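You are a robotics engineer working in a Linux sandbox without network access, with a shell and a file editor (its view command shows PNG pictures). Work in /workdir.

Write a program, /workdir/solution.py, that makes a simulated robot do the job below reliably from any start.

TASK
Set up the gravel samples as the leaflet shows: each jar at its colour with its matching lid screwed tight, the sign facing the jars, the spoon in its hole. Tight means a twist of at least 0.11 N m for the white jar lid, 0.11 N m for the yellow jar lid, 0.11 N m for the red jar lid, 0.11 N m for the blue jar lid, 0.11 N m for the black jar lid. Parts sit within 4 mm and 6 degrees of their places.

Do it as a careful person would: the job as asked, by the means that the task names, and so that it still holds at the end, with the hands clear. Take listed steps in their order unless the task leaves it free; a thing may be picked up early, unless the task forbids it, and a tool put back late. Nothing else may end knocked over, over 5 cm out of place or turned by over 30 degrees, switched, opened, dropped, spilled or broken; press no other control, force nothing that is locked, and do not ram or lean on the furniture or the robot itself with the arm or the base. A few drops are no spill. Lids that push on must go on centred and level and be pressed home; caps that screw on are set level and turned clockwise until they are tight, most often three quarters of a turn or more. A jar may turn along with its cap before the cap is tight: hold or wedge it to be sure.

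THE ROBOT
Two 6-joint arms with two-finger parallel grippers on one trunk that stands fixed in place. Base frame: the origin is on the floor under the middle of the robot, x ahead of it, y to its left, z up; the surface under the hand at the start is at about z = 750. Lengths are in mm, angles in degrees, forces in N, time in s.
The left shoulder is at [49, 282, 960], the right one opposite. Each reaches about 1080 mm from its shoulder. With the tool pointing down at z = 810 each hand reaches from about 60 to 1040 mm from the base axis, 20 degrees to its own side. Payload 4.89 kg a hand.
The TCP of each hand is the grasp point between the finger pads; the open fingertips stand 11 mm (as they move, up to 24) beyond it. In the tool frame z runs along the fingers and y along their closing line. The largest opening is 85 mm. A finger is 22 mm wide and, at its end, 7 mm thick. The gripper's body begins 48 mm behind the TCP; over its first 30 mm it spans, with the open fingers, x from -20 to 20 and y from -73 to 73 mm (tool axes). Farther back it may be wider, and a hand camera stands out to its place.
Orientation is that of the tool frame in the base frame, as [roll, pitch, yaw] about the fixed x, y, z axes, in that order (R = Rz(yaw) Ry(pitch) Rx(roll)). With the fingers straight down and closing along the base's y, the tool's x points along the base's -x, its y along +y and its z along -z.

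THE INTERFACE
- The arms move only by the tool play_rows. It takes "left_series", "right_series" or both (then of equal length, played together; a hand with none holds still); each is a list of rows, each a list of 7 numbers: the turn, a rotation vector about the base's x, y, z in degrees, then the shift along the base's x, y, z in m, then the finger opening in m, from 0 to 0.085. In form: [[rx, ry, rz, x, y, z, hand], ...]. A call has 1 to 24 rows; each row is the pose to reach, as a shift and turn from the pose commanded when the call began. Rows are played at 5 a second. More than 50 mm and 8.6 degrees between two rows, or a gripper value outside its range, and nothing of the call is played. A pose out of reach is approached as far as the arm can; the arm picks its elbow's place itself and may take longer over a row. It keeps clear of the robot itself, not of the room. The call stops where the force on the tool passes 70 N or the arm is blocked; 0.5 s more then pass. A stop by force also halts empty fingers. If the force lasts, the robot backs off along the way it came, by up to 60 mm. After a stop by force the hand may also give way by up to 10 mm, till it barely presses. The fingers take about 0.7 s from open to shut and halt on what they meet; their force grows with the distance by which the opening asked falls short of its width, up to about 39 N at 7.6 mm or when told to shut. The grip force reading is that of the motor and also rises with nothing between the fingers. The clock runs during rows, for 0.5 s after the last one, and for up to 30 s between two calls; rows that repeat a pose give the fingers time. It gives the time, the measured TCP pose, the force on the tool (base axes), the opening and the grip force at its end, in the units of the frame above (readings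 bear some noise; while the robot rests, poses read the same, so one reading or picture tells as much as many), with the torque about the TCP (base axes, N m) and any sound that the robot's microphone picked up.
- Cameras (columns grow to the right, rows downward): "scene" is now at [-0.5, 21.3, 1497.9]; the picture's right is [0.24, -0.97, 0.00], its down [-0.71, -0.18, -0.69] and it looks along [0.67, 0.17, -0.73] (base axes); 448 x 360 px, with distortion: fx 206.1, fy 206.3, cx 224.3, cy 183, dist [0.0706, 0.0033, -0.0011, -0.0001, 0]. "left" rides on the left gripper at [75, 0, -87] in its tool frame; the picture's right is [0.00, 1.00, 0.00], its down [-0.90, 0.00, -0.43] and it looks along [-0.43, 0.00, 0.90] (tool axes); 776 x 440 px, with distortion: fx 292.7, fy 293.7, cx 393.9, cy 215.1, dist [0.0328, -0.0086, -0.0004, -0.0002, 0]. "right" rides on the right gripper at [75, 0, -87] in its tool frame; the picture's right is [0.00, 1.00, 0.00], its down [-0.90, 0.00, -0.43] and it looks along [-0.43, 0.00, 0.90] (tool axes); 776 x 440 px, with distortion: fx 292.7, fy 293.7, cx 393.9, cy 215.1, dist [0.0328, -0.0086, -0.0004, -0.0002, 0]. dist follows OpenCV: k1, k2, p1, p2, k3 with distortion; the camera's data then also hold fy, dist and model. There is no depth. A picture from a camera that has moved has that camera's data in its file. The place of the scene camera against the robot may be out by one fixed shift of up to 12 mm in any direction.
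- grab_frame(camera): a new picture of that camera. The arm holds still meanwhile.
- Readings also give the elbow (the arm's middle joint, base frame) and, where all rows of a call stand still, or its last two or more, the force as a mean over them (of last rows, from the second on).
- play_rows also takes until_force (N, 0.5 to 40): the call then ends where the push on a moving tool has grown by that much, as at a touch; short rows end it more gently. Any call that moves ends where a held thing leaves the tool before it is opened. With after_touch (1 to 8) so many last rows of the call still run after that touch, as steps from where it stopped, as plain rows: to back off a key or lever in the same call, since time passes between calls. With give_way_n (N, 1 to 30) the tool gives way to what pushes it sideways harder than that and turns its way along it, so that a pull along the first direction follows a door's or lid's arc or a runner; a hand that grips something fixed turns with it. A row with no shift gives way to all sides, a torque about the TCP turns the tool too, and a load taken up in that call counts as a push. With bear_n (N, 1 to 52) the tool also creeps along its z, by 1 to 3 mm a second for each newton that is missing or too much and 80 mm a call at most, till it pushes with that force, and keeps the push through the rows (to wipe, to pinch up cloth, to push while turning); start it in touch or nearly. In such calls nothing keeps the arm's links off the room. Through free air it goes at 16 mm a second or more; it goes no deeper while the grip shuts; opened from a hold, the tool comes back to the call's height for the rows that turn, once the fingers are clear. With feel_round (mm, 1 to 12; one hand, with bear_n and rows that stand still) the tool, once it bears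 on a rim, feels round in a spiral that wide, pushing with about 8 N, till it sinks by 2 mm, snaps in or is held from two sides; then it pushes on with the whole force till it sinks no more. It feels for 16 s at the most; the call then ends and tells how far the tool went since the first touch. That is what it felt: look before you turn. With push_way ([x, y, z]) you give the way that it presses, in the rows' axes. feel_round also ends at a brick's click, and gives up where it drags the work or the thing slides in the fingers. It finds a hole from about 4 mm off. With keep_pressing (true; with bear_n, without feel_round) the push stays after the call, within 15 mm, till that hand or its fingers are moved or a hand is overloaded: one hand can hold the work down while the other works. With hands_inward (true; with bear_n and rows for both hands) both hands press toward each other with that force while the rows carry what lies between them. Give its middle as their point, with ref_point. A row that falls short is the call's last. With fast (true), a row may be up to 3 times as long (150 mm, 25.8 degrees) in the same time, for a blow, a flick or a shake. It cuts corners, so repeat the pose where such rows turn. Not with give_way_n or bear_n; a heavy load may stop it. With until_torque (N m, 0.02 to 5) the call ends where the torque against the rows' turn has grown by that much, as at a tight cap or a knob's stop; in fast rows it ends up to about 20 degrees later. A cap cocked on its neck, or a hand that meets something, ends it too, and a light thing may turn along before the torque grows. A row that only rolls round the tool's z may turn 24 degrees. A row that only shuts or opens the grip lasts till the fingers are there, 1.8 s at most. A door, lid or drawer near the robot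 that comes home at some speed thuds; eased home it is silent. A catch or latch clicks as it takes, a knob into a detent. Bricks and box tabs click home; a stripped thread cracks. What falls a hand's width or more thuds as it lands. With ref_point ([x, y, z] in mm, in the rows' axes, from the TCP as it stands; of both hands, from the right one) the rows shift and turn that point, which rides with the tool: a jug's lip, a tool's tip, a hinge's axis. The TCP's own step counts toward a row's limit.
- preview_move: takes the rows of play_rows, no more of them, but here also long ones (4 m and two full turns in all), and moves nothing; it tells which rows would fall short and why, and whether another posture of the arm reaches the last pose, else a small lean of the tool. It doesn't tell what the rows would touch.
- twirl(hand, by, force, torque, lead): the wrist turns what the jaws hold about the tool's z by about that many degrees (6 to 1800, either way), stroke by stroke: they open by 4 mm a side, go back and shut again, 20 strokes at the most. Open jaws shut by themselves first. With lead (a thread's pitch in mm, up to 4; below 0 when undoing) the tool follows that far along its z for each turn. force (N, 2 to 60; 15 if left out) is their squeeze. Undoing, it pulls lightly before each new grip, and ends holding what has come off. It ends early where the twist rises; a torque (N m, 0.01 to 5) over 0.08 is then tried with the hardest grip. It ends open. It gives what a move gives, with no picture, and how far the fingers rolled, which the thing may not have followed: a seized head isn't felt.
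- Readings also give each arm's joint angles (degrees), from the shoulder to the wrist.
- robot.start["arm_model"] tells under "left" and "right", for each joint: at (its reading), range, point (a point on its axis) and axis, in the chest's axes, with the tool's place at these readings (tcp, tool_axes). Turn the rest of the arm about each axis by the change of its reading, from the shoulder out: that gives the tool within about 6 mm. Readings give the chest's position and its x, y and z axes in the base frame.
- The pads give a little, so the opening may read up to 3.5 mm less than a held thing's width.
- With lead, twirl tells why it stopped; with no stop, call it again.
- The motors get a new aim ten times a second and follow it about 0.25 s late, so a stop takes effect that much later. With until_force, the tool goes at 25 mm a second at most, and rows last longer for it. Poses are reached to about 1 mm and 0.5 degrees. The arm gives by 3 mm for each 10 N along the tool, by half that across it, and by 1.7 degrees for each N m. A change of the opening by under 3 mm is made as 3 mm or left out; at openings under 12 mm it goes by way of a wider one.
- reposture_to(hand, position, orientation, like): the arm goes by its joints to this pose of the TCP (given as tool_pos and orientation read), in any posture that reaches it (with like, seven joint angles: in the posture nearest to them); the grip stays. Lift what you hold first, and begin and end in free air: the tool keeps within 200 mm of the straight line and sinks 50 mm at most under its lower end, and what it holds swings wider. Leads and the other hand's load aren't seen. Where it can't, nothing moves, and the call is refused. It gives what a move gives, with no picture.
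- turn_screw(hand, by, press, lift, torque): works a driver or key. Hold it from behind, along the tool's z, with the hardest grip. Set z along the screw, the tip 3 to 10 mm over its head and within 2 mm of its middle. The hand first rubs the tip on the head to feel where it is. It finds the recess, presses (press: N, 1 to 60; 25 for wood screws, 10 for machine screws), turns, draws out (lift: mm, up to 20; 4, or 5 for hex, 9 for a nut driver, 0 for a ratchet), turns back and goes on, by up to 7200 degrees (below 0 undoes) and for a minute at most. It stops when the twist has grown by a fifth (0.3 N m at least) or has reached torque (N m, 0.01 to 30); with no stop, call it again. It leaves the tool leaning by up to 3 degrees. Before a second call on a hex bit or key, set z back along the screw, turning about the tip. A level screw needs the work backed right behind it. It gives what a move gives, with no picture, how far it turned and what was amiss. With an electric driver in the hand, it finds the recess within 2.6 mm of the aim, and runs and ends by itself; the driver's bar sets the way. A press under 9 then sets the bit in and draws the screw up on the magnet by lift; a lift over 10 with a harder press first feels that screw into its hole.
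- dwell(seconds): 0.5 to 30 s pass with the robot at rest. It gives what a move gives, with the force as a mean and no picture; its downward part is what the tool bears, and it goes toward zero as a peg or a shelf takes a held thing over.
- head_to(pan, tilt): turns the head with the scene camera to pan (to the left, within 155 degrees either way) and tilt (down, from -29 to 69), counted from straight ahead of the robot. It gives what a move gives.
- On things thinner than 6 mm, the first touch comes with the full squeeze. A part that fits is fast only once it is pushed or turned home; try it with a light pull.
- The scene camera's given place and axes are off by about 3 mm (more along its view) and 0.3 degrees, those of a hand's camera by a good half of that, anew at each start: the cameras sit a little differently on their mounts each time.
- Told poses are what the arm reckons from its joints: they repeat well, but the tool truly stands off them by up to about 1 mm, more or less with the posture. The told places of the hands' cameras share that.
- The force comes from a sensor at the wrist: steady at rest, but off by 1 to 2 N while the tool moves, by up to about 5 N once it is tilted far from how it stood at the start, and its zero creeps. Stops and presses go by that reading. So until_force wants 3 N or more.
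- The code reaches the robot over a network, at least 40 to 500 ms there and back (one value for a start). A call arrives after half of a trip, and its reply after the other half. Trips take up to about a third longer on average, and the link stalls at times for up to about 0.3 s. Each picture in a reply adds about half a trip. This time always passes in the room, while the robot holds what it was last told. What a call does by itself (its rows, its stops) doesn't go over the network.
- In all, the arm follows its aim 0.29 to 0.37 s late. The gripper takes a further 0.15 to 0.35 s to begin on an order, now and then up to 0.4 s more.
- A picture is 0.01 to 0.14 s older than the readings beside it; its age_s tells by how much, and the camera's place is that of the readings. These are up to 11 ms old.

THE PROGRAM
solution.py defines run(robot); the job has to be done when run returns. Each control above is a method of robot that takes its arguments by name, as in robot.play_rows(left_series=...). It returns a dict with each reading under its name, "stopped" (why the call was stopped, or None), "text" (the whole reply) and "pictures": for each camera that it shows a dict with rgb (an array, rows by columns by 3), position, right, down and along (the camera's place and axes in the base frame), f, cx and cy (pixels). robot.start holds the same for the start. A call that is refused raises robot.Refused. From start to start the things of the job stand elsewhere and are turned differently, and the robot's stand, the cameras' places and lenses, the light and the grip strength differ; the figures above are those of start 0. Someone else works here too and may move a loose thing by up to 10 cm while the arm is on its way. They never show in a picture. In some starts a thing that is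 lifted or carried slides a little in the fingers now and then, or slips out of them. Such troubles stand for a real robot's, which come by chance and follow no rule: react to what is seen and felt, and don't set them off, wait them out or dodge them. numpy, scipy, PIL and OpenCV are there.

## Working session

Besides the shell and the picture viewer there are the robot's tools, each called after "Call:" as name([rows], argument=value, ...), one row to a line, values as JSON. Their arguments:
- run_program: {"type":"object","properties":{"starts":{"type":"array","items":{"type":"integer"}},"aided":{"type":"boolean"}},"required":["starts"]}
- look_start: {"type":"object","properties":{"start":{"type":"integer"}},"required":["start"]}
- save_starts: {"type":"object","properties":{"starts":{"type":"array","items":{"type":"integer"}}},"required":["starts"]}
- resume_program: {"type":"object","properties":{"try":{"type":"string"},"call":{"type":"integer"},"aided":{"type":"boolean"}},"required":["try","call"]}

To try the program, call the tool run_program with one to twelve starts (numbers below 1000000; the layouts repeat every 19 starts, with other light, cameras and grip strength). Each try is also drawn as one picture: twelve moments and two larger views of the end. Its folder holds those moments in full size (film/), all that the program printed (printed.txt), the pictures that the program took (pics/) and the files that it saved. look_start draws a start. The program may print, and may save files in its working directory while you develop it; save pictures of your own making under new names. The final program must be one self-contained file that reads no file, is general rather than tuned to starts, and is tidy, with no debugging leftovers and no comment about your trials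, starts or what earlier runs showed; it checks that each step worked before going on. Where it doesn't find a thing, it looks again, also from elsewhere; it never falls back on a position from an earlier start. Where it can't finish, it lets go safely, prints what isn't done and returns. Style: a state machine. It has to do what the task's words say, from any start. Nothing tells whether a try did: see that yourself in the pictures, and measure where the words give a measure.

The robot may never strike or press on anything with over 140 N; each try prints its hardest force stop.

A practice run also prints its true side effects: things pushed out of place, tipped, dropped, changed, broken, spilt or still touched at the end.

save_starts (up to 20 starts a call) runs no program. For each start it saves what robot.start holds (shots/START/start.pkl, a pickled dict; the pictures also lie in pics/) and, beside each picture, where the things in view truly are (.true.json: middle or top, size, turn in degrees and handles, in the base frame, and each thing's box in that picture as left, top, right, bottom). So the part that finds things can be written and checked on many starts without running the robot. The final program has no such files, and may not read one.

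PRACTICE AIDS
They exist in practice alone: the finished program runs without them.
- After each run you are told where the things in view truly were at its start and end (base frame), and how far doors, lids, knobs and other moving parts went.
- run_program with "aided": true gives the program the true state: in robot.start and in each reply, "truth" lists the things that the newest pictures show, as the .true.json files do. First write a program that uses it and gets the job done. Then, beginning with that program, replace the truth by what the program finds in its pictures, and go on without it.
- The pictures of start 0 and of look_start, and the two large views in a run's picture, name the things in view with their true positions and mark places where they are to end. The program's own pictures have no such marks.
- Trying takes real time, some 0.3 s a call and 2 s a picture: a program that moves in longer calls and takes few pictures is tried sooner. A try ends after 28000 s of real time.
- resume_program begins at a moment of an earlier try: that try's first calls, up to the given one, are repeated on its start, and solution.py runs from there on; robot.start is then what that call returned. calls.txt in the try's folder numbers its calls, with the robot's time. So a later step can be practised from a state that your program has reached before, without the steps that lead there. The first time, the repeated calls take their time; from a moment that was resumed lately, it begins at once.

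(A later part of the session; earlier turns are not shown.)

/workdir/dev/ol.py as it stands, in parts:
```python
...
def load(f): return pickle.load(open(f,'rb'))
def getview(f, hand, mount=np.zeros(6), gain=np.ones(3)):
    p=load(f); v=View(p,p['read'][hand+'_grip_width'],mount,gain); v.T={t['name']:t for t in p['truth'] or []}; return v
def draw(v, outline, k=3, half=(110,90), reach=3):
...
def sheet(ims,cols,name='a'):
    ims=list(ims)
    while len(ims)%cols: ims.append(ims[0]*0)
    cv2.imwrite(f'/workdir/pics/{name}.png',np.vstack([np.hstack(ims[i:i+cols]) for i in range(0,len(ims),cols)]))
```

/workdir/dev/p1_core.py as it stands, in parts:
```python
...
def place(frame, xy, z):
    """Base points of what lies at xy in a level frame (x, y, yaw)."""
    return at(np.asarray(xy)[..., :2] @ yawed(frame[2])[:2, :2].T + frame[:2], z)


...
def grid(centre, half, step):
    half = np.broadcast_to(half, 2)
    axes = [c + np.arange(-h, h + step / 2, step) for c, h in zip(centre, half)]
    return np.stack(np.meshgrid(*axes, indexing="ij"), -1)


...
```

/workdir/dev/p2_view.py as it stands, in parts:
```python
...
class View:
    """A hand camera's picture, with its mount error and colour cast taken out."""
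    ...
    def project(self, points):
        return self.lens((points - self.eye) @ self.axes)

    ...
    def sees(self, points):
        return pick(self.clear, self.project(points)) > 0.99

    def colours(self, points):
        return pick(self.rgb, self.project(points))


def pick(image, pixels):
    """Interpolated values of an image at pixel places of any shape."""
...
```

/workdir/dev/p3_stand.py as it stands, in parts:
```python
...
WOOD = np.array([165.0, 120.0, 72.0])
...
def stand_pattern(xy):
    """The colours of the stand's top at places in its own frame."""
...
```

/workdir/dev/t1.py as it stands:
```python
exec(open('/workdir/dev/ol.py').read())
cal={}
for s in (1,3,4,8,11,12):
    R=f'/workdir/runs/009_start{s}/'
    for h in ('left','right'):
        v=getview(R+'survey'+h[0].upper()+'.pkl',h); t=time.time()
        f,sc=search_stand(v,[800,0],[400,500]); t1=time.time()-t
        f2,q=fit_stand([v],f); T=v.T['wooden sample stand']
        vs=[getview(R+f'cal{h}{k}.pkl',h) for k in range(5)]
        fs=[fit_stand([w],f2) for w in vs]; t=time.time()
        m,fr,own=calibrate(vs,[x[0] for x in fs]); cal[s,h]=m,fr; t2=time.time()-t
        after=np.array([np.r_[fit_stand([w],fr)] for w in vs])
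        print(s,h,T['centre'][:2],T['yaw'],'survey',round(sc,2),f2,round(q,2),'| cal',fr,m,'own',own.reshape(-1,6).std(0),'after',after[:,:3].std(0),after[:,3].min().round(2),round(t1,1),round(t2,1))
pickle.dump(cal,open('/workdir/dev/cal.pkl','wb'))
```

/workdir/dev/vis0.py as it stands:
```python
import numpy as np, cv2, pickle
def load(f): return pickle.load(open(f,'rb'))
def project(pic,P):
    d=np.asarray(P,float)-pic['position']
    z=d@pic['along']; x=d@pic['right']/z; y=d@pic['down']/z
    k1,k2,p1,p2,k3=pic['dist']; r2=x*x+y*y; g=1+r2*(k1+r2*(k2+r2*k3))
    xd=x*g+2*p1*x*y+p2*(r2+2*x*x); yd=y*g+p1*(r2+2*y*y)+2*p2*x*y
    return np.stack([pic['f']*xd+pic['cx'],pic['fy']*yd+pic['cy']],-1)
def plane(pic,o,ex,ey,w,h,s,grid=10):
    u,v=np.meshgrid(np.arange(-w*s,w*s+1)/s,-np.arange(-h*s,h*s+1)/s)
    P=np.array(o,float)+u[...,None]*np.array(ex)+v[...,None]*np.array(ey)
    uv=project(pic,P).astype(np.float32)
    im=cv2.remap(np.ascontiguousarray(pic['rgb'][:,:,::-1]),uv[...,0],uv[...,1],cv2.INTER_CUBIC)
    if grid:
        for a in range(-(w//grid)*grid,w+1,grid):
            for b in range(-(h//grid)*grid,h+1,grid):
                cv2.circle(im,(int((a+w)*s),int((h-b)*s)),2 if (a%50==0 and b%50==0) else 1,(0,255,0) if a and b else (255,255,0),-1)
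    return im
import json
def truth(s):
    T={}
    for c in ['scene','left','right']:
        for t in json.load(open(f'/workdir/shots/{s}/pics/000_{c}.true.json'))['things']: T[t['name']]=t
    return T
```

```bash
cd /workdir; cat dev/base.py dev/arm0.py dev/e5.py; cat dev/show.py dev/pr.sh
```

```text
import numpy as np, pickle, cv2
from scipy.spatial.transform import Rotation as Rot
DOWN = np.diag([-1.0, 1.0, -1.0])
CAM = np.array([75.0, 0, -87.0])
def Rz(a): return Rot.from_euler('z', a, degrees=True).as_matrix()
def Ry(a): return Rot.from_euler('y', a, degrees=True).as_matrix()
def Rx(a): return Rot.from_euler('x', a, degrees=True).as_matrix()
def tool(yaw=0, lean=0, roll=0): return Rz(yaw) @ Ry(-lean) @ DOWN @ Rz(roll)
class Bot:
    def __init__(s, robot):
        s.r = robot; s.last = robot.start; s.n = 0
        s.grip = {h: min(85., robot.start[h+'_grip_width']) for h in ('left','right')}
    def pose(s, h):
        return np.array(s.last[h+'_tool_pos'], float), Rot.from_euler('xyz', s.last[h+'_orientation'], degrees=True).as_matrix()
    def say(s, tag, h):
        l = s.last
        print(tag, 't', l['time'], l[h+'_tool_pos'], l[h+'_orientation'], 'F', l[h+'_force'], 'M', l[h+'_moment'], 'w', l[h+'_grip_width'], l[h+'_finger_force'], (l['stopped'] or '')[:90], [x for x in l['text'].split('\n') if not x.startswith(('left','right','time','chest','head','stopped'))])
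    def move(s, h, p=None, R=None, grip=None, step=40, rstep=8, hold=0, **kw):
        p0, R0 = s.pose(h)
        p = p0 if p is None else np.array(p, float); R = R0 if R is None else R
        if grip is not None: s.grip[h] = grip
        rv = Rot.from_matrix(R @ R0.T).as_rotvec(degrees=True); d = p - p0
        n = int(max(1, np.ceil(np.linalg.norm(d)/step), np.ceil(np.linalg.norm(rv)/rstep)))
        fr = [(i+1)/n for i in range(n)] + [1.0]*hold
        f0 = 0
        while fr:
            c, fr = fr[:24], fr[24:]
            rows = [[*(rv*(f-f0)), *(d*(f-f0)/1000), s.grip[h]/1000] for f in c]
            f0 = c[-1]
            s.last = s.r.play_rows(**{h+'_series': [[float(x) for x in r] for r in rows]}, **kw)
            if s.last['stopped']: break
        return s.last
    def rel(s, h, d, **kw):
        return s.move(h, s.pose(h)[0] + np.array(d, float), **kw)
    def snap(s, cam, name):
        r = s.r.grab_frame(camera=cam)
        pic = dict(r['pictures'][cam]); pic['truth'] = r.get('truth')
        pic['read'] = {k: v for k, v in r.items() if k not in ('pictures', 'truth')}
        pickle.dump(pic, open(name+'.pkl', 'wb'))
        return pic
    def look(s, h, at, dist, yaw, lean, name, off=12):
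        R = tool(yaw, lean)
        v = R @ np.array([-np.sin(np.radians(off)), 0, np.cos(np.radians(off))])
        c = np.array(at, float) - v*dist
        s.move(h, c - R @ CAM, R, hold=1); s.say(name, h)
        return s.snap(h, name)

def TT(b, *names, cam='scene'):
    r = b.r.grab_frame(camera=cam)
    print('     ', '; '.join(f"{t['name']} {t['centre']} y{t['yaw']} t{t['tilt']} {t['foot_top_z']} { {k:v for k,v in t.items() if k not in ('name','centre','yaw','tilt','foot_top_z','size','box')} or ''}" for t in r['truth'] if any(n in t['name'] for n in names)))
    return {t['name']: t for t in r['truth']}
class Arm:
    def __init__(s, m, chest):
        P=np.array(m['point'])+chest; A=np.array(m['axis']); n=A[1]
        flat=lambda v: np.linalg.norm(v-n*(v@n))
        s.base=P[0]; s.side=(P[5]-P[0])@n; s.upper=flat(P[3]-P[1]); s.fore=flat(P[4]-P[3])
        tcp=np.array(m['tcp'])+chest; z=np.array(m['tool_axes'])[2]
        s.hand=(tcp-P[5])@z; s.wrist=flat(tcp-s.hand*z-P[5]); s.side=(tcp-s.hand*z-P[0])@n
    def slack(s,p,z):
        W=np.asarray(p,float)-s.hand*np.asarray(z)-s.base
        r=np.hypot(W[...,0],W[...,1]); a=np.arctan2(W[...,1],W[...,0])-np.arcsin(s.side/r)
        out=np.sqrt(r*r-s.side**2); zo=z[0]*np.cos(a)+z[1]*np.sin(a); k=np.hypot(zo,z[2])
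        return s.upper+s.fore-np.hypot(out+s.wrist*z[2]/k, W[...,2]-s.wrist*zo/k)
def run(robot):
    b = Bot(robot); T = {t['name']: t for t in robot.start['truth']}
    A = {h: Arm(robot.start['arm_model'][h], robot.start['chest position']) for h in ('left', 'right')}
    def go(h, p, R, name, grip=85):
        p = np.array(p, float)
        while A[h].slack(p, R[:, 2]) < 6:
            d = (p - A[h].base) * [1, 1, 0]; p -= 2 * d / np.linalg.norm(d)
        b.move(h, p, R, grip=grip, step=48, rstep=8.5, hold=1)
        if name: b.say(name, h); b.snap(h, name)
    def cam(h, at, dist, yaw, lean, name, off=12):
        R = tool(yaw, lean); v = R @ np.array([-np.sin(np.radians(off)), 0, np.cos(np.radians(off))])
        go(h, np.array(at, float) - v * dist - R @ CAM, R, name)
    go('left', [560, 250, 1130], tool(0, 20), 'surveyL'); go('right', [560, -200, 1130], tool(0, 20), 'surveyR')
    go('right', [550, -400, 1000], tool(0), None)
    c = T['wooden sample stand']['centre']; lt = T['lid tray']['centre']; jt = T['red gravel jar']['centre']
    for h, s in (('left', -1), ('right', 1)):
        for k, (a, l) in enumerate([(-60, 0), (0, 0), (60, 0), (120, 0), (70, 20)]):
            cam(h, [c[0], c[1], 778], 235, a * s, l, f'cal{h}{k}', off=15)
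        if h == 'left':
            cam(h, [lt[0] - 60, (lt[1] + jt[1]) / 2, 750], 400, -90, 0, 'gap')
            cam(h, [jt[0], jt[1], 790], 330, -90, 0, 'jars')
            for k in ('white', 'black', 'yellow', 'red', 'blue'):
                j = T[k + ' gravel jar']['centre']; p = [j[0], j[1], 860]
                go(h, p, tool(-90) if A[h].slack(p, [0, 0, -1]) > 40 else tool(-20, 15), 'jar_' + k, 62)
            go(h, [550, 400, 1000], tool(0), None)
    cam(h, [lt[0] - 30, lt[1], 767], 300, 0, 0, 'lids')
    for k in ('black', 'blue', 'red', 'yellow', 'white'):
        j = T[k + ' jar lid']['centre']; go(h, [j[0], j[1], 820], tool(20), 'lid_' + k, 58)
    sg = T['gravel sign']['centre']; sp = T['green sample spoon']['centre']
    b.rel(h, [0, 0, 80])
    cam(h, [sg[0], sg[1] - 30, 810], 215, 0, 40, 'sign0')
    cam(h, [sp[0], sp[1], 806], 180, 0, 40, 'spoon0')
    b.rel(h, [0, 0, 40])
    go(h, [sg[0], sg[1], 925], tool(90, 25), 'sign1', 50)
    go(h, [sp[0], sp[1] - 15, 915], tool(90, 25), 'spoon1', 50)
import sys,pickle,cv2,numpy as np
# show.py out scale rot cols files...
out,sc,rot,cols=sys.argv[1],float(sys.argv[2]),int(sys.argv[3]),int(sys.argv[4])
ims=[]
for f in sys.argv[5:]:
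    im=pickle.load(open(f,'rb'))['rgb'][:,:,::-1] if f.endswith('pkl') else cv2.imread(f)
    if rot: im=im[::-1,::-1]
    im=cv2.resize(np.ascontiguousarray(im),None,fx=sc,fy=sc,interpolation=cv2.INTER_CUBIC if sc>1 else cv2.INTER_AREA)
    cv2.putText(im,f.split('/')[-1],(4,14),0,0.5,(0,255,255),1)
    ims.append(im)
H=max(i.shape[0] for i in ims);W=max(i.shape[1] for i in ims)
ims=[cv2.copyMakeBorder(i,0,H-i.shape[0],0,W-i.shape[1],0) for i in ims]
while len(ims)%cols: ims.append(np.zeros_like(ims[0]))
cv2.imwrite('/workdir/pics/'+out+'.png',np.vstack([np.hstack(ims[i:i+cols]) for i in range(0,len(ims),cols)]))
#!/bin/bash
cd /workdir; date; d=$(ls -d runs/* | tail -1); echo $d; cut -c1-${2:-200} $d/printed.txt | sed 's/\.0\([], ]\)/\1/g' | head -${1:-40}
```

```bash
cd /workdir; python3 - <<'E'
import re
s=open('dev/ol.py').read()
s=s.replace("""    p=load(f); v=View(p,p['read'][hand+'_grip_width'],mount,gain)""","""    n=f.split('/')[-1]; op=62 if n.startswith('jar_') else 58 if n.startswith('lid_') else 50 if n.startswith(('sign1','spoon1')) else 85
    p=load(f); v=View(p,p.get('opening',op),mount,gain)""")
open('dev/ol.py','w').write(s)
E
time python3 dev/t1.py
```

```text
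1 left [849.0, -47.0] 94.0 survey 0.87 [849.93 -45.    93.98] 0.86 | cal [850.06 -47.19  94.08] [-0.89  0.15 -3.03 -0.05  0.01  0.09] own [0.08 0.08 0.08 0.01 0.01 0.  ] after [0.15 0.1  0.03] 0.89 1.5 1.0
1 right [849.0, -47.0] 94.0 survey 0.85 [852.07 -49.17  94.04] 0.84 | cal [848.33 -48.42  94.15] [ 0.58 -1.73 -2.79  0.15  0.03 -0.01] own [0.05 0.09 0.04 0.01 0.   0.  ] after [0.15 0.06 0.02] 0.89 1.5 1.2
3 left [895.0, -13.0] 111.0 survey 0.87 [893.88 -14.05 110.91] 0.92 | cal [896.08 -13.73 110.89] [ 0.09  0.94  3.44 -0.02 -0.11  0.09] own [0.09 0.05 0.05 0.   0.01 0.  ] after [0.11 0.11 0.03] 0.94 1.5 1.3
3 right [895.0, -13.0] 111.0 survey 0.82 [897.05 -14.65 111.01] 0.92 | cal [895.12 -14.2  111.13] [ 0.25 -1.3  -2.86 -0.07  0.03 -0.11] own [0.04 0.05 0.05 0.01 0.   0.  ] after [0.06 0.1  0.01] 0.93 1.5 1.2
4 left [887.0, 109.0] 120.0 survey 0.88 [884.2  106.45 119.28] 0.9 | cal [887.39 106.96 119.41] [-0.49  0.53  3.14 -0.09 -0.02 -0.04] own [0.07 0.1  0.12 0.01 0.01 0.01] after [0.11 0.14 0.02] 0.9 1.4 1.0
4 right [887.0, 109.0] 120.0 survey 0.89 [883.54 108.04 119.44] 0.9 | cal [886.43 108.89 119.58] [ 0.37  1.72 -0.25 -0.09 -0.05 -0.08] own [0.05 0.07 0.06 0.   0.01 0.01] after [0.04 0.14 0.03] 0.91 1.4 0.8
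8 left [788.0, 151.0] -68.0 survey 0.82 [788.67 150.71 -67.92] 0.91 | cal [789.11 150.48 -68.05] [-0.33 -0.74  0.07 -0.11 -0.02  0.05] own [0.05 0.09 0.07 0.01 0.01 0.01] after [0.06 0.13 0.02] 0.91 1.4 1.0
8 right [788.0, 151.0] -68.0 survey 0.83 [788.84 152.76 -67.9 ] 0.91 | cal [787.57 151.69 -67.81] [-0.49 -0.83 -0.32 -0.04  0.08 -0.2 ] own [0.06 0.05 0.06 0.01 0.   0.01] after [0.11 0.05 0.02] 0.91 1.5 1.2
11 left [849.0, 40.0] -2.0 survey 0.87 [846.15  38.01  -1.64] 0.84 | cal [848.46  40.28  -1.88] [ 0.72 -1.2   2.36 -0.34  0.04 -0.06] own [0.08 0.07 0.02 0.01 0.01 0.  ] after [0.1  0.13 0.02] 0.91 1.4 1.2
11 right [849.0, 40.0] -2.0 survey 0.86 [848.25  38.08  -1.77] 0.89 | cal [849.41  41.34  -1.94] [ 0.58  0.32 -2.55 -0.09  0.05  0.18] own [0.05 0.07 0.05 0.   0.01 0.01] after [0.08 0.1  0.02] 0.93 1.4 1.2
12 left [799.0, 6.0] -25.0 survey 0.92 [799.56   3.56 -25.08] 0.86 | cal [799.99   6.32 -24.96] [ 0.19  0.23  0.67 -0.13  0.17  0.05] own [0.02 0.06 0.04 0.   0.   0.01] after [0.01 0.08 0.03] 0.9 1.5 1.2
12 right [799.0, 6.0] -25.0 survey 0.88 [795.67   1.96 -25.05] 0.91 | cal [798.65   4.43 -25.2 ] [ 0.63  1.55  0.93 -0.11  0.05  0.04] own [0.04 0.09 0.03 0.01 0.01 0.01] after [0.12 0.08 0.02] 0.91 1.4 1.2
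real	0m37.350s
user	0m49.924s
sys	0m0.615s
```

```bash
cd /workdir; python3 dev/show.py a 1 1 2 runs/009_start{1,4,11}/survey{L,R}.pkl
```

```text
(no output)
```

View /workdir/pics/a.png

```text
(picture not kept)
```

```bash
cd /workdir; python3 dev/show.py a 0.8 1 3 runs/009_start{1,4,11}/{gap,jars,lids}.pkl
```

```text
(no output)
```

View /workdir/pics/a.png

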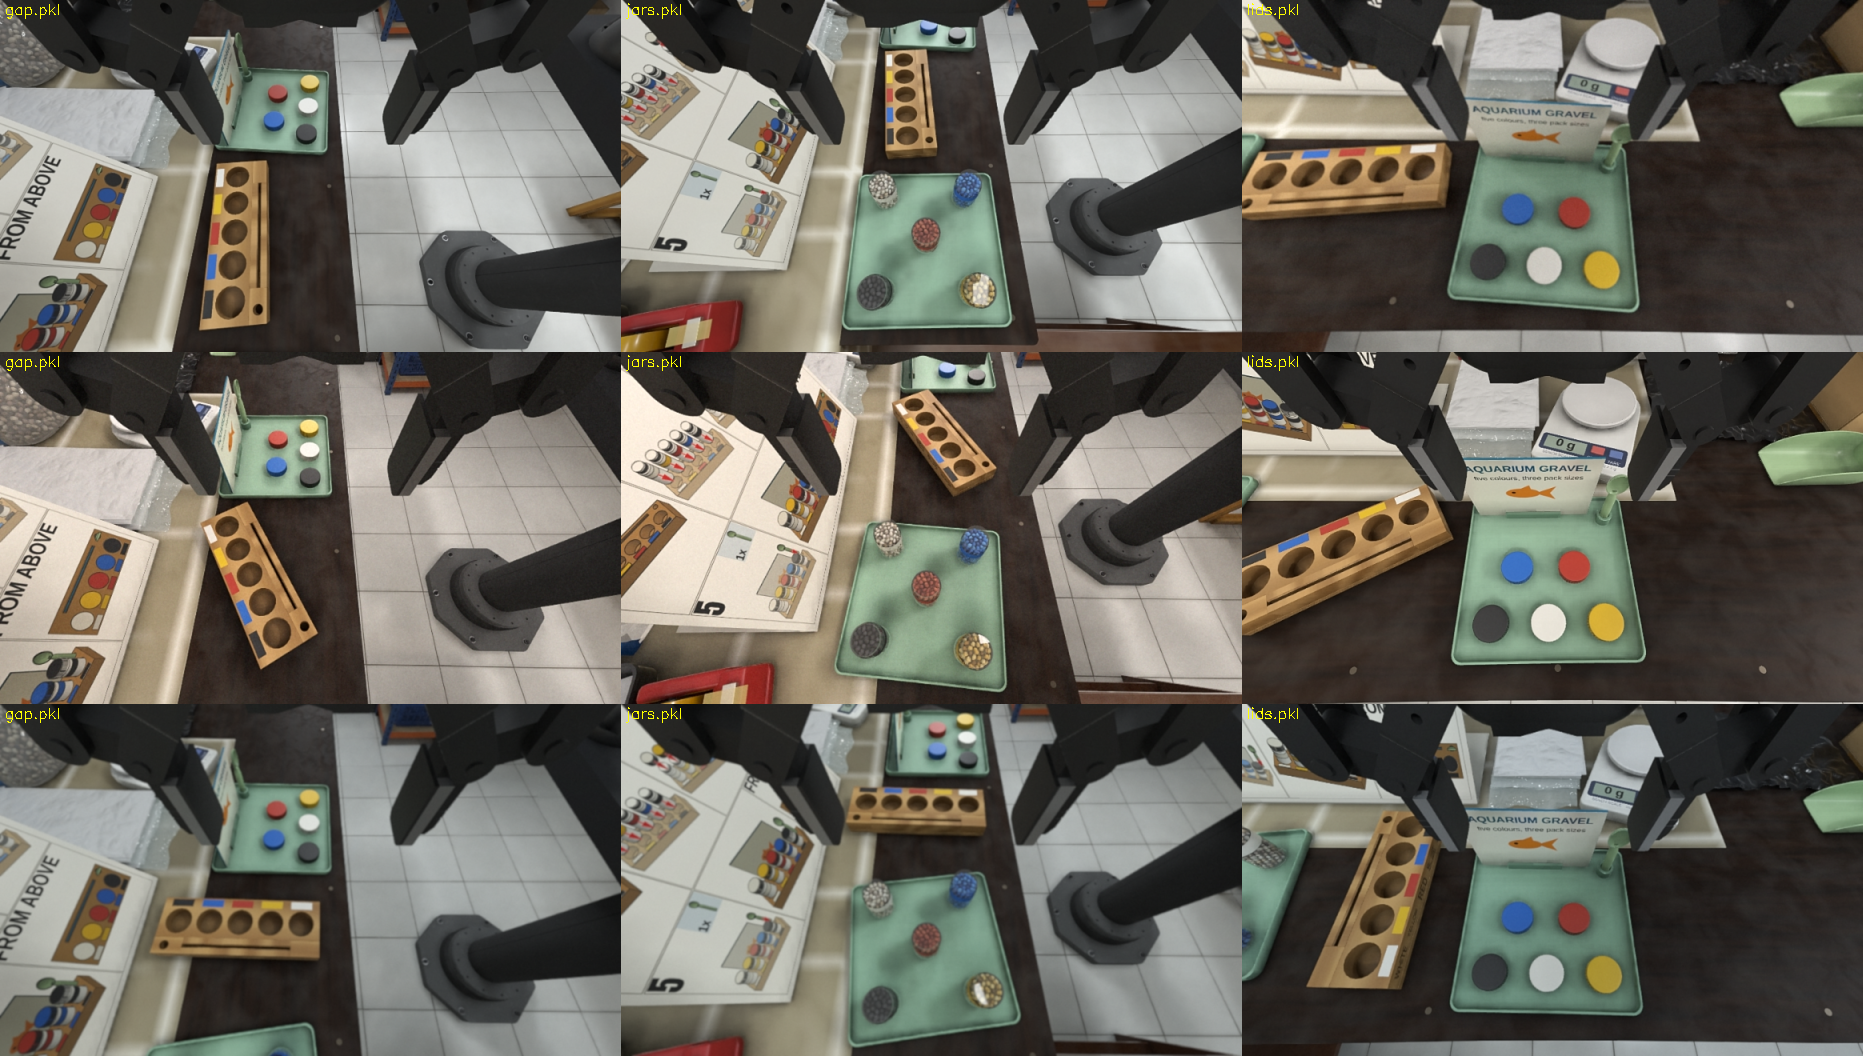

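```bash
cd /workdir; cat > dev/t2.py <<'E'
exec(open('/workdir/dev/ol.py').read())
np.set_printoptions(precision=0)
cal=load('/workdir/dev/cal.pkl')
I=lambda a: '/'.join(str(int(x)) for x in a)
for s in (1,3,4,8,11,12):
    R=f'/workdir/runs/009_start{s}/'
    for h in ('left','right'):
        m,fr=cal[s,h]
        for n in ['survey'+h[0].upper(),f'cal{h}1',f'cal{h}3','gap' if h=='left' else 'lids']:
            v=getview(R+n+'.pkl',h,m)
            def med(p):
                ok=v.sees(p); return I(np.median(v.colours(p)[ok],0)) if ok.sum()>3 else '-'
            g=grid([0,0],[120,40],3).reshape(-1,2); pat=stand_pattern(g); wood=g[(pat==WOOD).all(1)]
            out=[med(place(fr,wood,778))]+[med(place(fr,grid([WELLS[c][0],-36],[10,2],2).reshape(-1,2),778)) for c in ('white','blue')]
            T=getview(R+'surveyR.pkl',h).T
            lt=T['lid tray']['centre']
            out.append('tray '+med(at(grid([lt[0]-30,lt[1]],[60,90],4).reshape(-1,2),754)))
            out+=[med(at(grid(T[c+' jar lid']['centre'][:2],8,4).reshape(-1,2),767.5)) for c in COLOURS]
            print(s,n,*out)
E
python3 dev/t2.py
```

```text
Traceback (most recent call last):
  File "/workdir/dev/t2.py", line 16, in <module>
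    lt=T['lid tray']['centre']
       ~^^^^^^^^^^^^
KeyError: 'lid tray'
```

```bash
cd /workdir; cat >> dev/ol.py <<'E'
def truth0(s):
    T={}
    for f in sorted(glob.glob(f'/workdir/shots/{s%19}/pics/*.true.json')):
        j=json.load(open(f)); j=j if isinstance(j,list) else j.get('things',j)
        for t in j: T[t['name']]=t
    return T
E
ls shots/1 shots/1/pics; head -c 600 shots/1/pics/*scene*.true.json; cat dev/vis0.py | tail -12
```

```text
shots/1:
pics
start.pkl

shots/1/pics:
000_left.json
000_left.png
000_left.true.json
000_right.json
000_right.png
000_right.true.json
000_scene.json
000_scene.png
000_scene.true.json
{"time_s": 0.0, "things": [{"name": "wooden sample stand", "centre": [849.0, -47.0, 764.0], "size": [250.0, 88.0, 28.0], "yaw": 94.0, "tilt": 0, "foot_top_z": [750.0, 778.0], "box": [207, 191, 254, 208]}, {"name": "white gravel jar", "centre": [878.0, 159.0, 789.0], "size": [38.0, 38.0, 70.0], "yaw": -89.0, "tilt": 0, "foot_top_z": [754.0, 824.0], "box": [190, 186, 197, 199]}, {"name": "yellow gravel jar", "centre": [752.0, 293.0, 789.0], "size": [38.0, 38.0, 70.0], "yaw": -89.0, "tilt": 0, "foot_top_z": [754.0, 824.0], "box": [161, 202, 170, 216]}, {"name": "red gravel jar", "centre": [815.0,    im=cv2.remap(np.ascontiguousarray(pic['rgb'][:,:,::-1]),uv[...,0],uv[...,1],cv2.INTER_CUBIC)
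    if grid:
        for a in range(-(w//grid)*grid,w+1,grid):
            for b in range(-(h//grid)*grid,h+1,grid):
                cv2.circle(im,(int((a+w)*s),int((h-b)*s)),2 if (a%50==0 and b%50==0) else 1,(0,255,0) if a and b else (255,255,0),-1)
    return im
import json
def truth(s):
    T={}
    for c in ['scene','left','right']:
        for t in json.load(open(f'/workdir/shots/{s}/pics/000_{c}.true.json'))['things']: T[t['name']]=t
    return T
```

```bash
cd /workdir; sed -i "s/T=getview(R+'surveyR.pkl',h).T/T=truth0(s)/" dev/t2.py; python3 dev/t2.py; python3 -c "
exec(open('/workdir/dev/ol.py').read())
for k,t in truth0(1).items(): print(k,t['centre'],t['size'],t['yaw'],t['foot_top_z'])"
```

```text
1 surveyL 172/136/87 227/225/217 72/111/185 tray 117/134/120 233/234/228 231/198/67 167/68/60 52/99/178 58/59/60
1 calleft1 178/141/92 237/238/234 61/112/198 tray 114/139/141 - - - 82/127/208 98/100/102
1 calleft3 174/139/93 226/227/224 60/110/194 tray 123/150/139 - - - 132/158/216 83/83/85
1 gap 170/135/87 225/225/221 60/111/196 tray 126/145/131 232/234/231 228/206/129 169/90/85 70/114/192 81/82/84
1 surveyR 173/135/87 216/208/197 89/114/179 tray 122/142/123 229/225/218 220/182/46 174/62/51 50/101/183 53/53/53
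1 calright1 182/141/91 223/219/212 69/121/208 tray 101/122/123 - - - 79/110/173 76/76/76
1 calright3 180/140/90 225/221/213 70/121/205 tray 61/61/61 - - - - -
1 lids 185/146/97 235/230/223 73/123/208 tray 109/130/111 205/201/193 202/166/49 154/57/48 53/94/164 57/56/56
3 surveyL 193/145/87 252/244/223 86/117/178 tray 147/163/136 254/254/242 254/210/65 217/80/64 67/126/212 68/65/62
3 calleft1 193/144/86 - 66/115/194 tray 147/172/162 - - - 109/152/224 109/106/101
3 calleft3 170/128/78 223/212/196 59/102/171 tray 123/146/134 - - - 117/144/199 72/69/66
3 gap 181/136/81 244/233/215 64/113/189 tray 145/161/136 254/252/236 254/220/122 201/96/85 78/124/198 91/88/84
3 surveyR 174/139/91 219/214/203 98/124/185 tray 137/164/142 250/253/249 242/206/54 191/70/58 54/111/203 60/61/63
3 calright1 191/151/99 240/241/236 69/126/222 tray 124/141/142 - - 203/122/119 82/119/191 -
3 calright3 206/164/109 254/254/254 81/140/242 tray 64/66/67 - - - - 62/63/64
3 lids 174/139/92 - 66/111/194 tray 114/140/120 215/216/210 209/176/58 160/62/54 55/100/178 62/63/64
4 surveyL 204/152/94 253/250/235 84/124/199 tray 151/167/145 254/254/254 254/225/64 209/74/61 63/119/209 66/63/62
4 calleft1 199/149/92 254/244/230 70/120/206 tray 153/172/158 254/253/253 - 236/118/107 93/141/226 105/100/98
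4 calleft3 201/152/99 254/244/230 72/120/204 tray 146/172/156 - - - 141/172/240 90/86/85
4 gap 183/137/85 242/230/217 65/113/195 tray 153/166/145 253/250/241 254/228/135 215/100/88 81/126/204 92/88/86
4 surveyR 184/142/90 242/231/214 83/116/177 tray 130/153/128 242/238/228 233/192/47 178/64/51 57/109/190 59/58/58
4 calright1 179/137/86 220/215/204 - tray 121/138/119 229/225/214 220/185/91 168/66/56 54/101/176 68/67/66
4 calright3 181/139/88 241/235/223 68/117/198 tray 100/125/104 - - - - -
4 lids 183/142/91 234/228/217 68/116/196 tray 132/154/131 234/229/217 214/175/57 187/69/56 61/114/197 66/65/64
8 surveyL 172/144/102 234/245/252 59/114/220 tray 120/153/148 227/241/254 216/194/68 177/71/67 53/114/225 53/58/66
8 calleft1 161/136/98 216/229/242 54/109/213 tray 115/147/159 - - - 76/129/227 81/89/101
8 calleft3 166/140/104 221/234/249 67/120/225 tray 128/171/177 - - - 126/171/254 77/83/94
8 gap 171/144/104 227/240/254 63/118/224 tray 147/180/178 252/254/254 254/247/165 208/112/117 76/135/246 88/96/109
8 surveyR 156/128/89 214/215/214 63/103/179 tray 123/152/139 219/223/223 214/190/56 171/64/55 50/105/195 53/55/60
8 calright1 164/134/92 222/226/228 54/107/200 tray 109/128/129 213/218/223 - 151/80/80 57/101/182 76/79/85
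8 calright3 174/142/99 231/236/237 59/111/203 tray 68/90/80 - - - - -
8 lids 163/135/95 216/220/221 57/105/193 tray 112/142/129 215/219/221 202/175/63 158/62/56 51/102/189 57/60/64
11 surveyL 149/117/74 213/214/208 65/95/161 tray 109/133/117 210/214/208 194/164/48 159/59/50 46/97/179 46/48/50
11 calleft1 144/113/74 208/211/206 44/87/161 tray 116/140/130 - - 161/83/78 60/102/175 -
11 calleft3 154/124/84 215/219/213 54/97/174 tray 113/137/131 222/226/220 - 181/103/99 72/114/190 61/64/65
11 gap 149/118/76 202/205/199 53/96/172 tray 119/144/128 221/224/219 216/188/94 167/77/70 57/102/180 73/76/77
11 surveyR 154/124/83 215/220/218 58/97/170 tray 111/141/124 217/223/222 201/173/46 154/58/49 43/94/176 50/52/55
11 calright1 141/114/76 193/199/198 43/86/162 tray 90/108/101 171/177/176 175/157/90 125/63/61 47/83/150 62/66/69
11 calright3 153/125/85 214/220/219 48/92/170 tray 82/108/96 - - - - 46/49/50
11 lids 148/120/80 197/203/201 51/98/179 tray 95/121/106 180/186/184 168/145/53 135/54/48 47/91/167 53/56/58
12 surveyL 186/139/86 235/232/226 74/118/196 tray 149/156/147 241/240/239 - 215/88/75 74/130/215 82/78/77
12 calleft1 184/138/87 232/229/224 64/113/194 tray 151/174/179 - - - 144/168/227 -
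12 calleft3 188/142/91 239/235/229 78/123/202 tray 161/184/171 - - - 192/208/242 -
12 gap 195/147/92 243/237/229 75/127/212 tray 169/175/164 249/249/247 249/246/189 234/128/118 102/147/226 118/112/110
12 surveyR 214/157/102 254/253/248 94/129/203 tray 170/182/155 254/254/254 254/236/93 239/82/65 73/134/227 73/67/66
12 calright1 207/151/96 254/254/245 73/122/206 tray 167/183/182 - - - 153/172/231 -
12 calright3 221/162/103 254/254/251 79/130/219 tray - - - - - -
12 lids 210/154/99 254/254/246 74/123/206 tray 159/172/146 254/254/247 254/227/93 222/78/63 72/123/207 80/74/71
wooden sample stand [849.0, -47.0, 764.0] [250.0, 88.0, 28.0] 94.0 [750.0, 778.0]
white gravel jar [878.0, 159.0, 789.0] [38.0, 38.0, 70.0] -89.0 [754.0, 824.0]
yellow gravel jar [752.0, 293.0, 789.0] [38.0, 38.0, 70.0] -89.0 [754.0, 824.0]
red gravel jar [815.0, 226.0, 789.0] [38.0, 38.0, 70.0] -89.0 [754.0, 824.0]
blue gravel jar [754.0, 157.0, 789.0] [38.0, 38.0, 70.0] -89.0 [754.0, 824.0]
black gravel jar [876.0, 295.0, 789.0] [38.0, 38.0, 70.0] -89.0 [754.0, 824.0]
gravel sign [888.0, -302.0, 816.0] [160.0, 3.0, 125.0] -93.0 [754.0, 879.0]
green sample spoon [875.0, -404.0, 806.0] [27.0, 12.0, 103.0] -93.0 [754.0, 857.0]
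white jar lid [737.0, -313.0, 761.0] [41.0, 41.0, 14.0] -93.0 [754.0, 767.0]
yellow jar lid [733.0, -381.0, 761.0] [41.0, 41.0, 14.0] -93.0 [754.0, 767.0]
red jar lid [803.0, -352.0, 761.0] [41.0, 41.0, 14.0] -93.0 [754.0, 767.0]
blue jar lid [808.0, -278.0, 761.0] [41.0, 41.0, 14.0] -93.0 [754.0, 767.0]
black jar lid [741.0, -246.0, 761.0] [41.0, 41.0, 14.0] -93.0 [754.0, 767.0]
jar tray [815.0, 226.0, 756.0] [220.0, 220.0, 12.0] -89.0 [750.0, 762.0]
lid tray [805.0, -318.0, 760.0] [220.0, 220.0, 20.0] -93.0 [750.0, 770.0]
```

```bash
cd /workdir; cat > dev/t3.py <<'E'
exec(open('/workdir/dev/ol.py').read())
cal=load('/workdir/dev/cal.pkl'); ims=[]
for s in (1,4,8,11):
    R=f'/workdir/runs/009_start{s}/'; T=truth0(s)
    for c in COLOURS:
        v=getview(R+f'jar_{c}.pkl','left',cal[s,'left'][0]); u=v.project(np.array(T[c+' gravel jar']['centre']))
        im=cv2.getRectSubPix(np.ascontiguousarray(v.picture['rgb'][:,:,::-1]),(120,130),(float(u[0]),float(u[1])))[::-1,::-1]
        ims.append(cv2.resize(im,None,fx=2.5,fy=2.5,interpolation=cv2.INTER_CUBIC))
sheet(ims,5)
E
python3 dev/t3.py
```

```text
(no output)
```

View /workdir/pics/a.png

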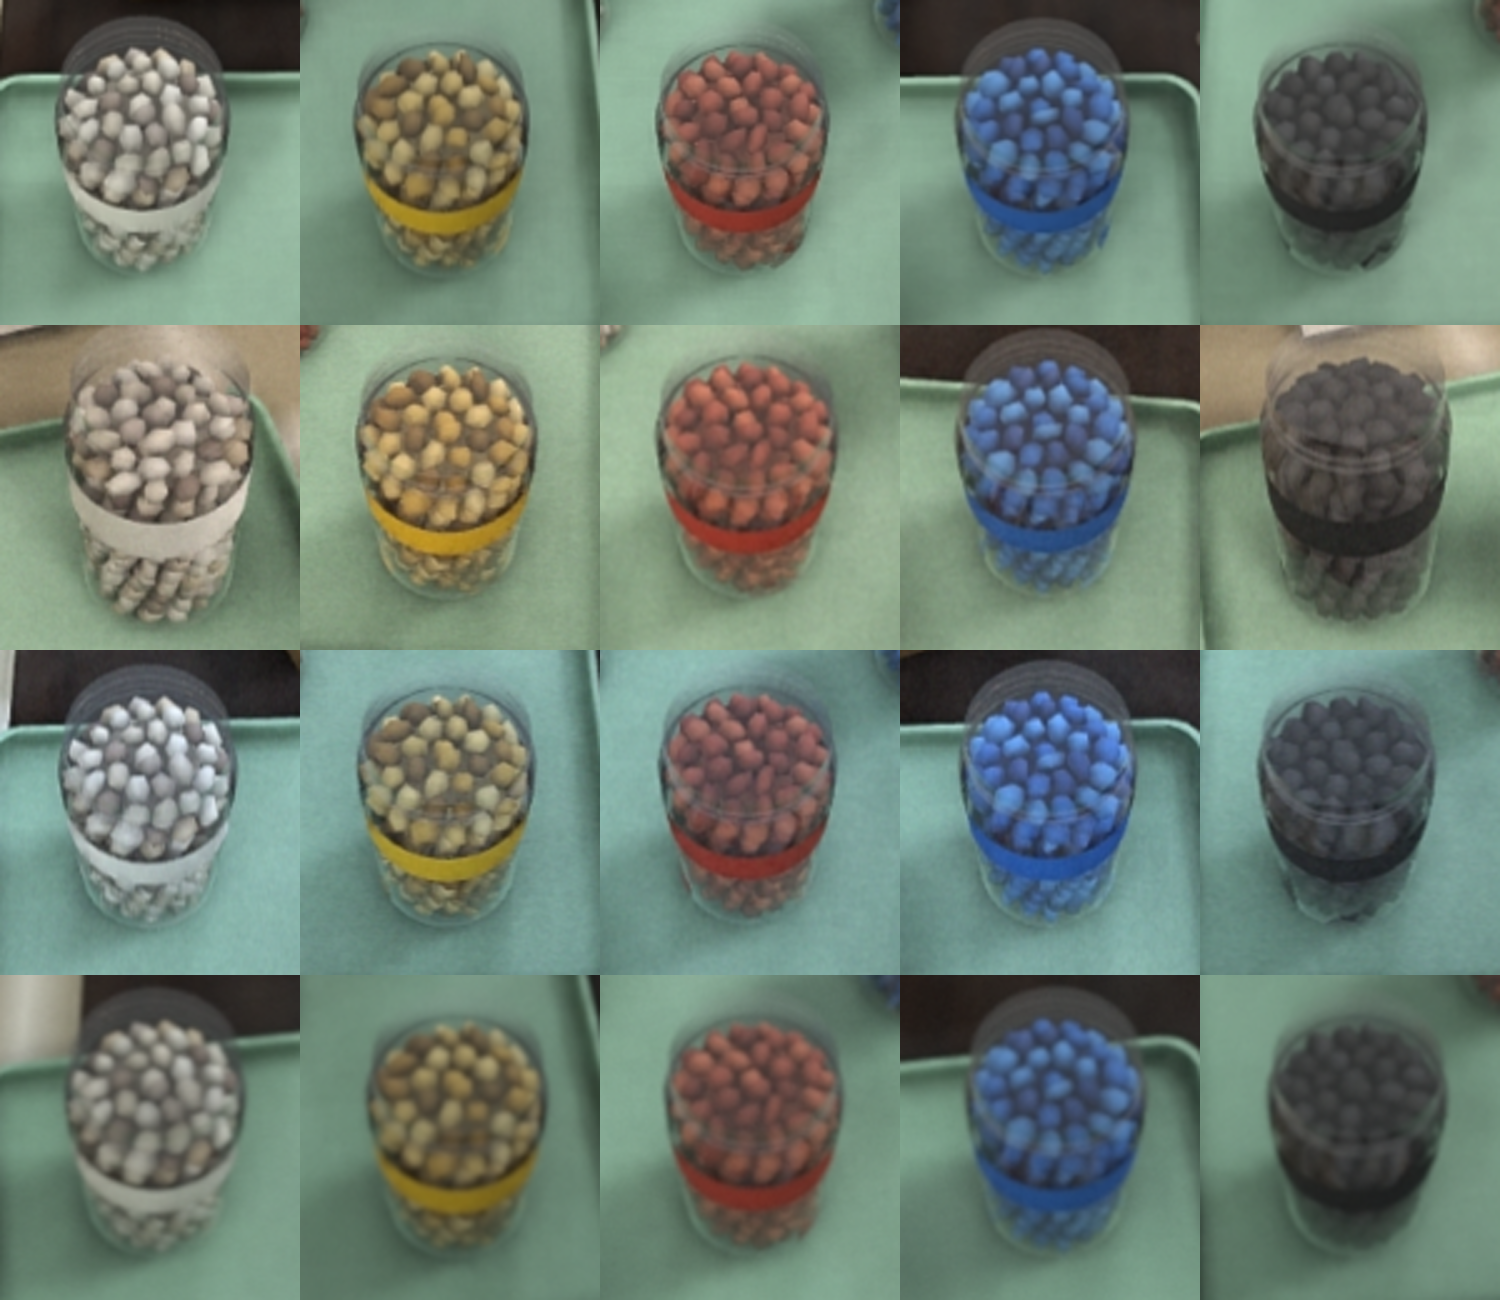

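```bash
cd /workdir; cat >> dev/p3_stand.py <<'E'

def white_balance(view, frame):
    """The gain that gives the stand's wood its known colour."""
    xy = grid([0, 0], STAND_HALF - 4, 3.0)
    points = place(frame, xy[(stand_pattern(xy) == WOOD).all(-1)], STAND_Z)
    return WOOD / np.median(pick(view.raw, view.project(points[view.sees(points)])), axis=0)

E
sed -i 's/^WOOD = .*/WOOD = np.array([175.0, 138.0, 90.0])/; s/^MARKS = .*/MARKS = np.array([[226, 224, 220], [215, 182, 55], [170, 63, 53], [62, 112, 197], [55, 55, 56]], float)/' dev/p3_stand.py
cat >> dev/ol.py <<'E'
_cal={}
def V(s,n):
    h='left' if n.startswith(('surveyL','calleft','gap','jar')) else 'right'
    R=f'/workdir/runs/009_start{s}/'
    if (s,h) not in _cal:
        m,fr=load('/workdir/dev/cal.pkl')[s,h]
        _cal[s,h]=m,fr,np.mean([white_balance(getview(R+f'cal{h}{k}.pkl',h,m),fr) for k in range(5)],0)
    m,fr,g=_cal[s,h]; v=getview(R+n+'.pkl',h,m,g); v.stand=fr; return v
SS=(1,3,4,8,11,12)
E
cat > dev/t2.py <<'E'
exec(open('/workdir/dev/ol.py').read())
import collections
D=collections.defaultdict(list)
edge0=[515,665,615,665,715,615,615,615,615,665,665,665,615,665,665,565,515,565,615]
def add(k,v,p):
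    p=p.reshape(-1,3); D[k].append(v.colours(p)[v.sees(p)])
for s in SS:
    T=truth0(s)
    for c in COLOURS:
        for n in ('jars','jar_'+c,'surveyL'):
            v=V(s,n); j=np.array(T[c+' gravel jar']['centre'])
            add(c+' gravel',v,at(grid(j[:2],9,2),806))
            add('tray',v,at(grid(np.array(T['red gravel jar']['centre'][:2])+[-62,0],15,3),754))
        for n in ('lids','lid_'+c,'surveyR'):
            v=V(s,n); j=np.array(T[c+' jar lid']['centre'])
            add(c+' lid',v,at(grid(j[:2],10,2),767))
            add('tray2',v,at(grid(np.array(T['lid tray']['centre'][:2])+[40,0],[8,70],4),754))
    for n in ('gap','surveyL','surveyR','lids'):
        add('table',V(s,n),at(grid([edge0[s]+14,T['lid tray']['centre'][1]+100],[8,150],4),750))
        add('mat',V(s,n),at(grid([edge0[s]+275,T['lid tray']['centre'][1]+330],[8,30],2),750))
    for n in ('sign0','spoon0','spoon1','lids'):
        sp=T['green sample spoon']['centre']
        add('spoon',V(s,n),at(sp[:2],np.arange(790,852,.5)))
f=lambda c: np.stack([np.log((c[:,0]+10)/(c[:,1]+10)),np.log((c[:,2]+10)/(c[:,1]+10)),np.log(c[:,1]+10)],1)
im=np.zeros((900,1800,3),np.uint8)+30
for k,v in D.items():
    c=np.vstack(v); F=f(c); print(k.ljust(14),np.median(c,0).round(),*[np.percentile(F[:,i],[3,50,97]) for i in range(3)])
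E
python3 dev/t2.py
```

```text
white gravel   [155. 151. 140.] [0.   0.03 0.06] [-0.11 -0.07 -0.04] [4.68 5.08 5.3 ]
tray           [141. 174. 149.] [-0.23 -0.2  -0.15] [-0.16 -0.14 -0.11] [5.03 5.21 5.33]
white lid      [209. 224. 214.] [-0.07 -0.    0.02] [-0.06 -0.03  0.02] [5.26 5.46 5.63]
tray2          [128. 159. 137.] [-0.25 -0.21 -0.16] [-0.16 -0.15 -0.07] [4.92 5.13 5.29]
yellow gravel  [147. 131.  92.] [-0.02  0.1   0.15] [-0.39 -0.3  -0.02] [4.54 4.95 5.54]
yellow lid     [208. 176.  52.] [0.   0.17 0.18] [-1.24 -1.1  -0.81] [5.07 5.23 5.39]
red gravel     [122.  82.  74.] [0.25 0.36 0.43] [-0.15 -0.1  -0.05] [4.34 4.52 4.72]
red lid        [169.  64.  53.] [0.83 0.89 0.93] [-0.19 -0.15 -0.12] [4.11 4.31 4.42]
blue gravel    [ 75. 100. 139.] [-0.32 -0.25 -0.13] [0.22 0.3  0.36] [4.38 4.7  4.97]
blue lid       [ 53. 103. 184.] [-0.65 -0.57 -0.48] [0.51 0.53 0.56] [4.53 4.73 4.86]
black gravel   [71. 71. 70.] [-0.03 -0.    0.02] [-0.04 -0.01  0.01] [4.22 4.4  4.59]
black lid      [57. 57. 58.] [-0.03 -0.01  0.01] [-0.01  0.01  0.03] [4.05 4.21 4.36]
table          [52. 44. 39.] [0.   0.14 0.21] [-0.14 -0.08 -0.02] [3.76 3.98 4.93]
mat            [197. 191. 174.] [-0.07  0.03  0.23] [-0.38 -0.1   0.23] [4.75 5.3  5.47]
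spoon          [ 99. 120.  89.] [-0.2  -0.17 -0.13] [-0.32 -0.27 -0.22] [4.26 4.87 5.31]
```

```bash
cd /workdir; python3 dev/show.py a 1 1 2 runs/009_start1/{sign0,spoon0,sign1,spoon1}.pkl runs/009_start12/{sign1,spoon1}.pkl
```

```text
(no output)
```

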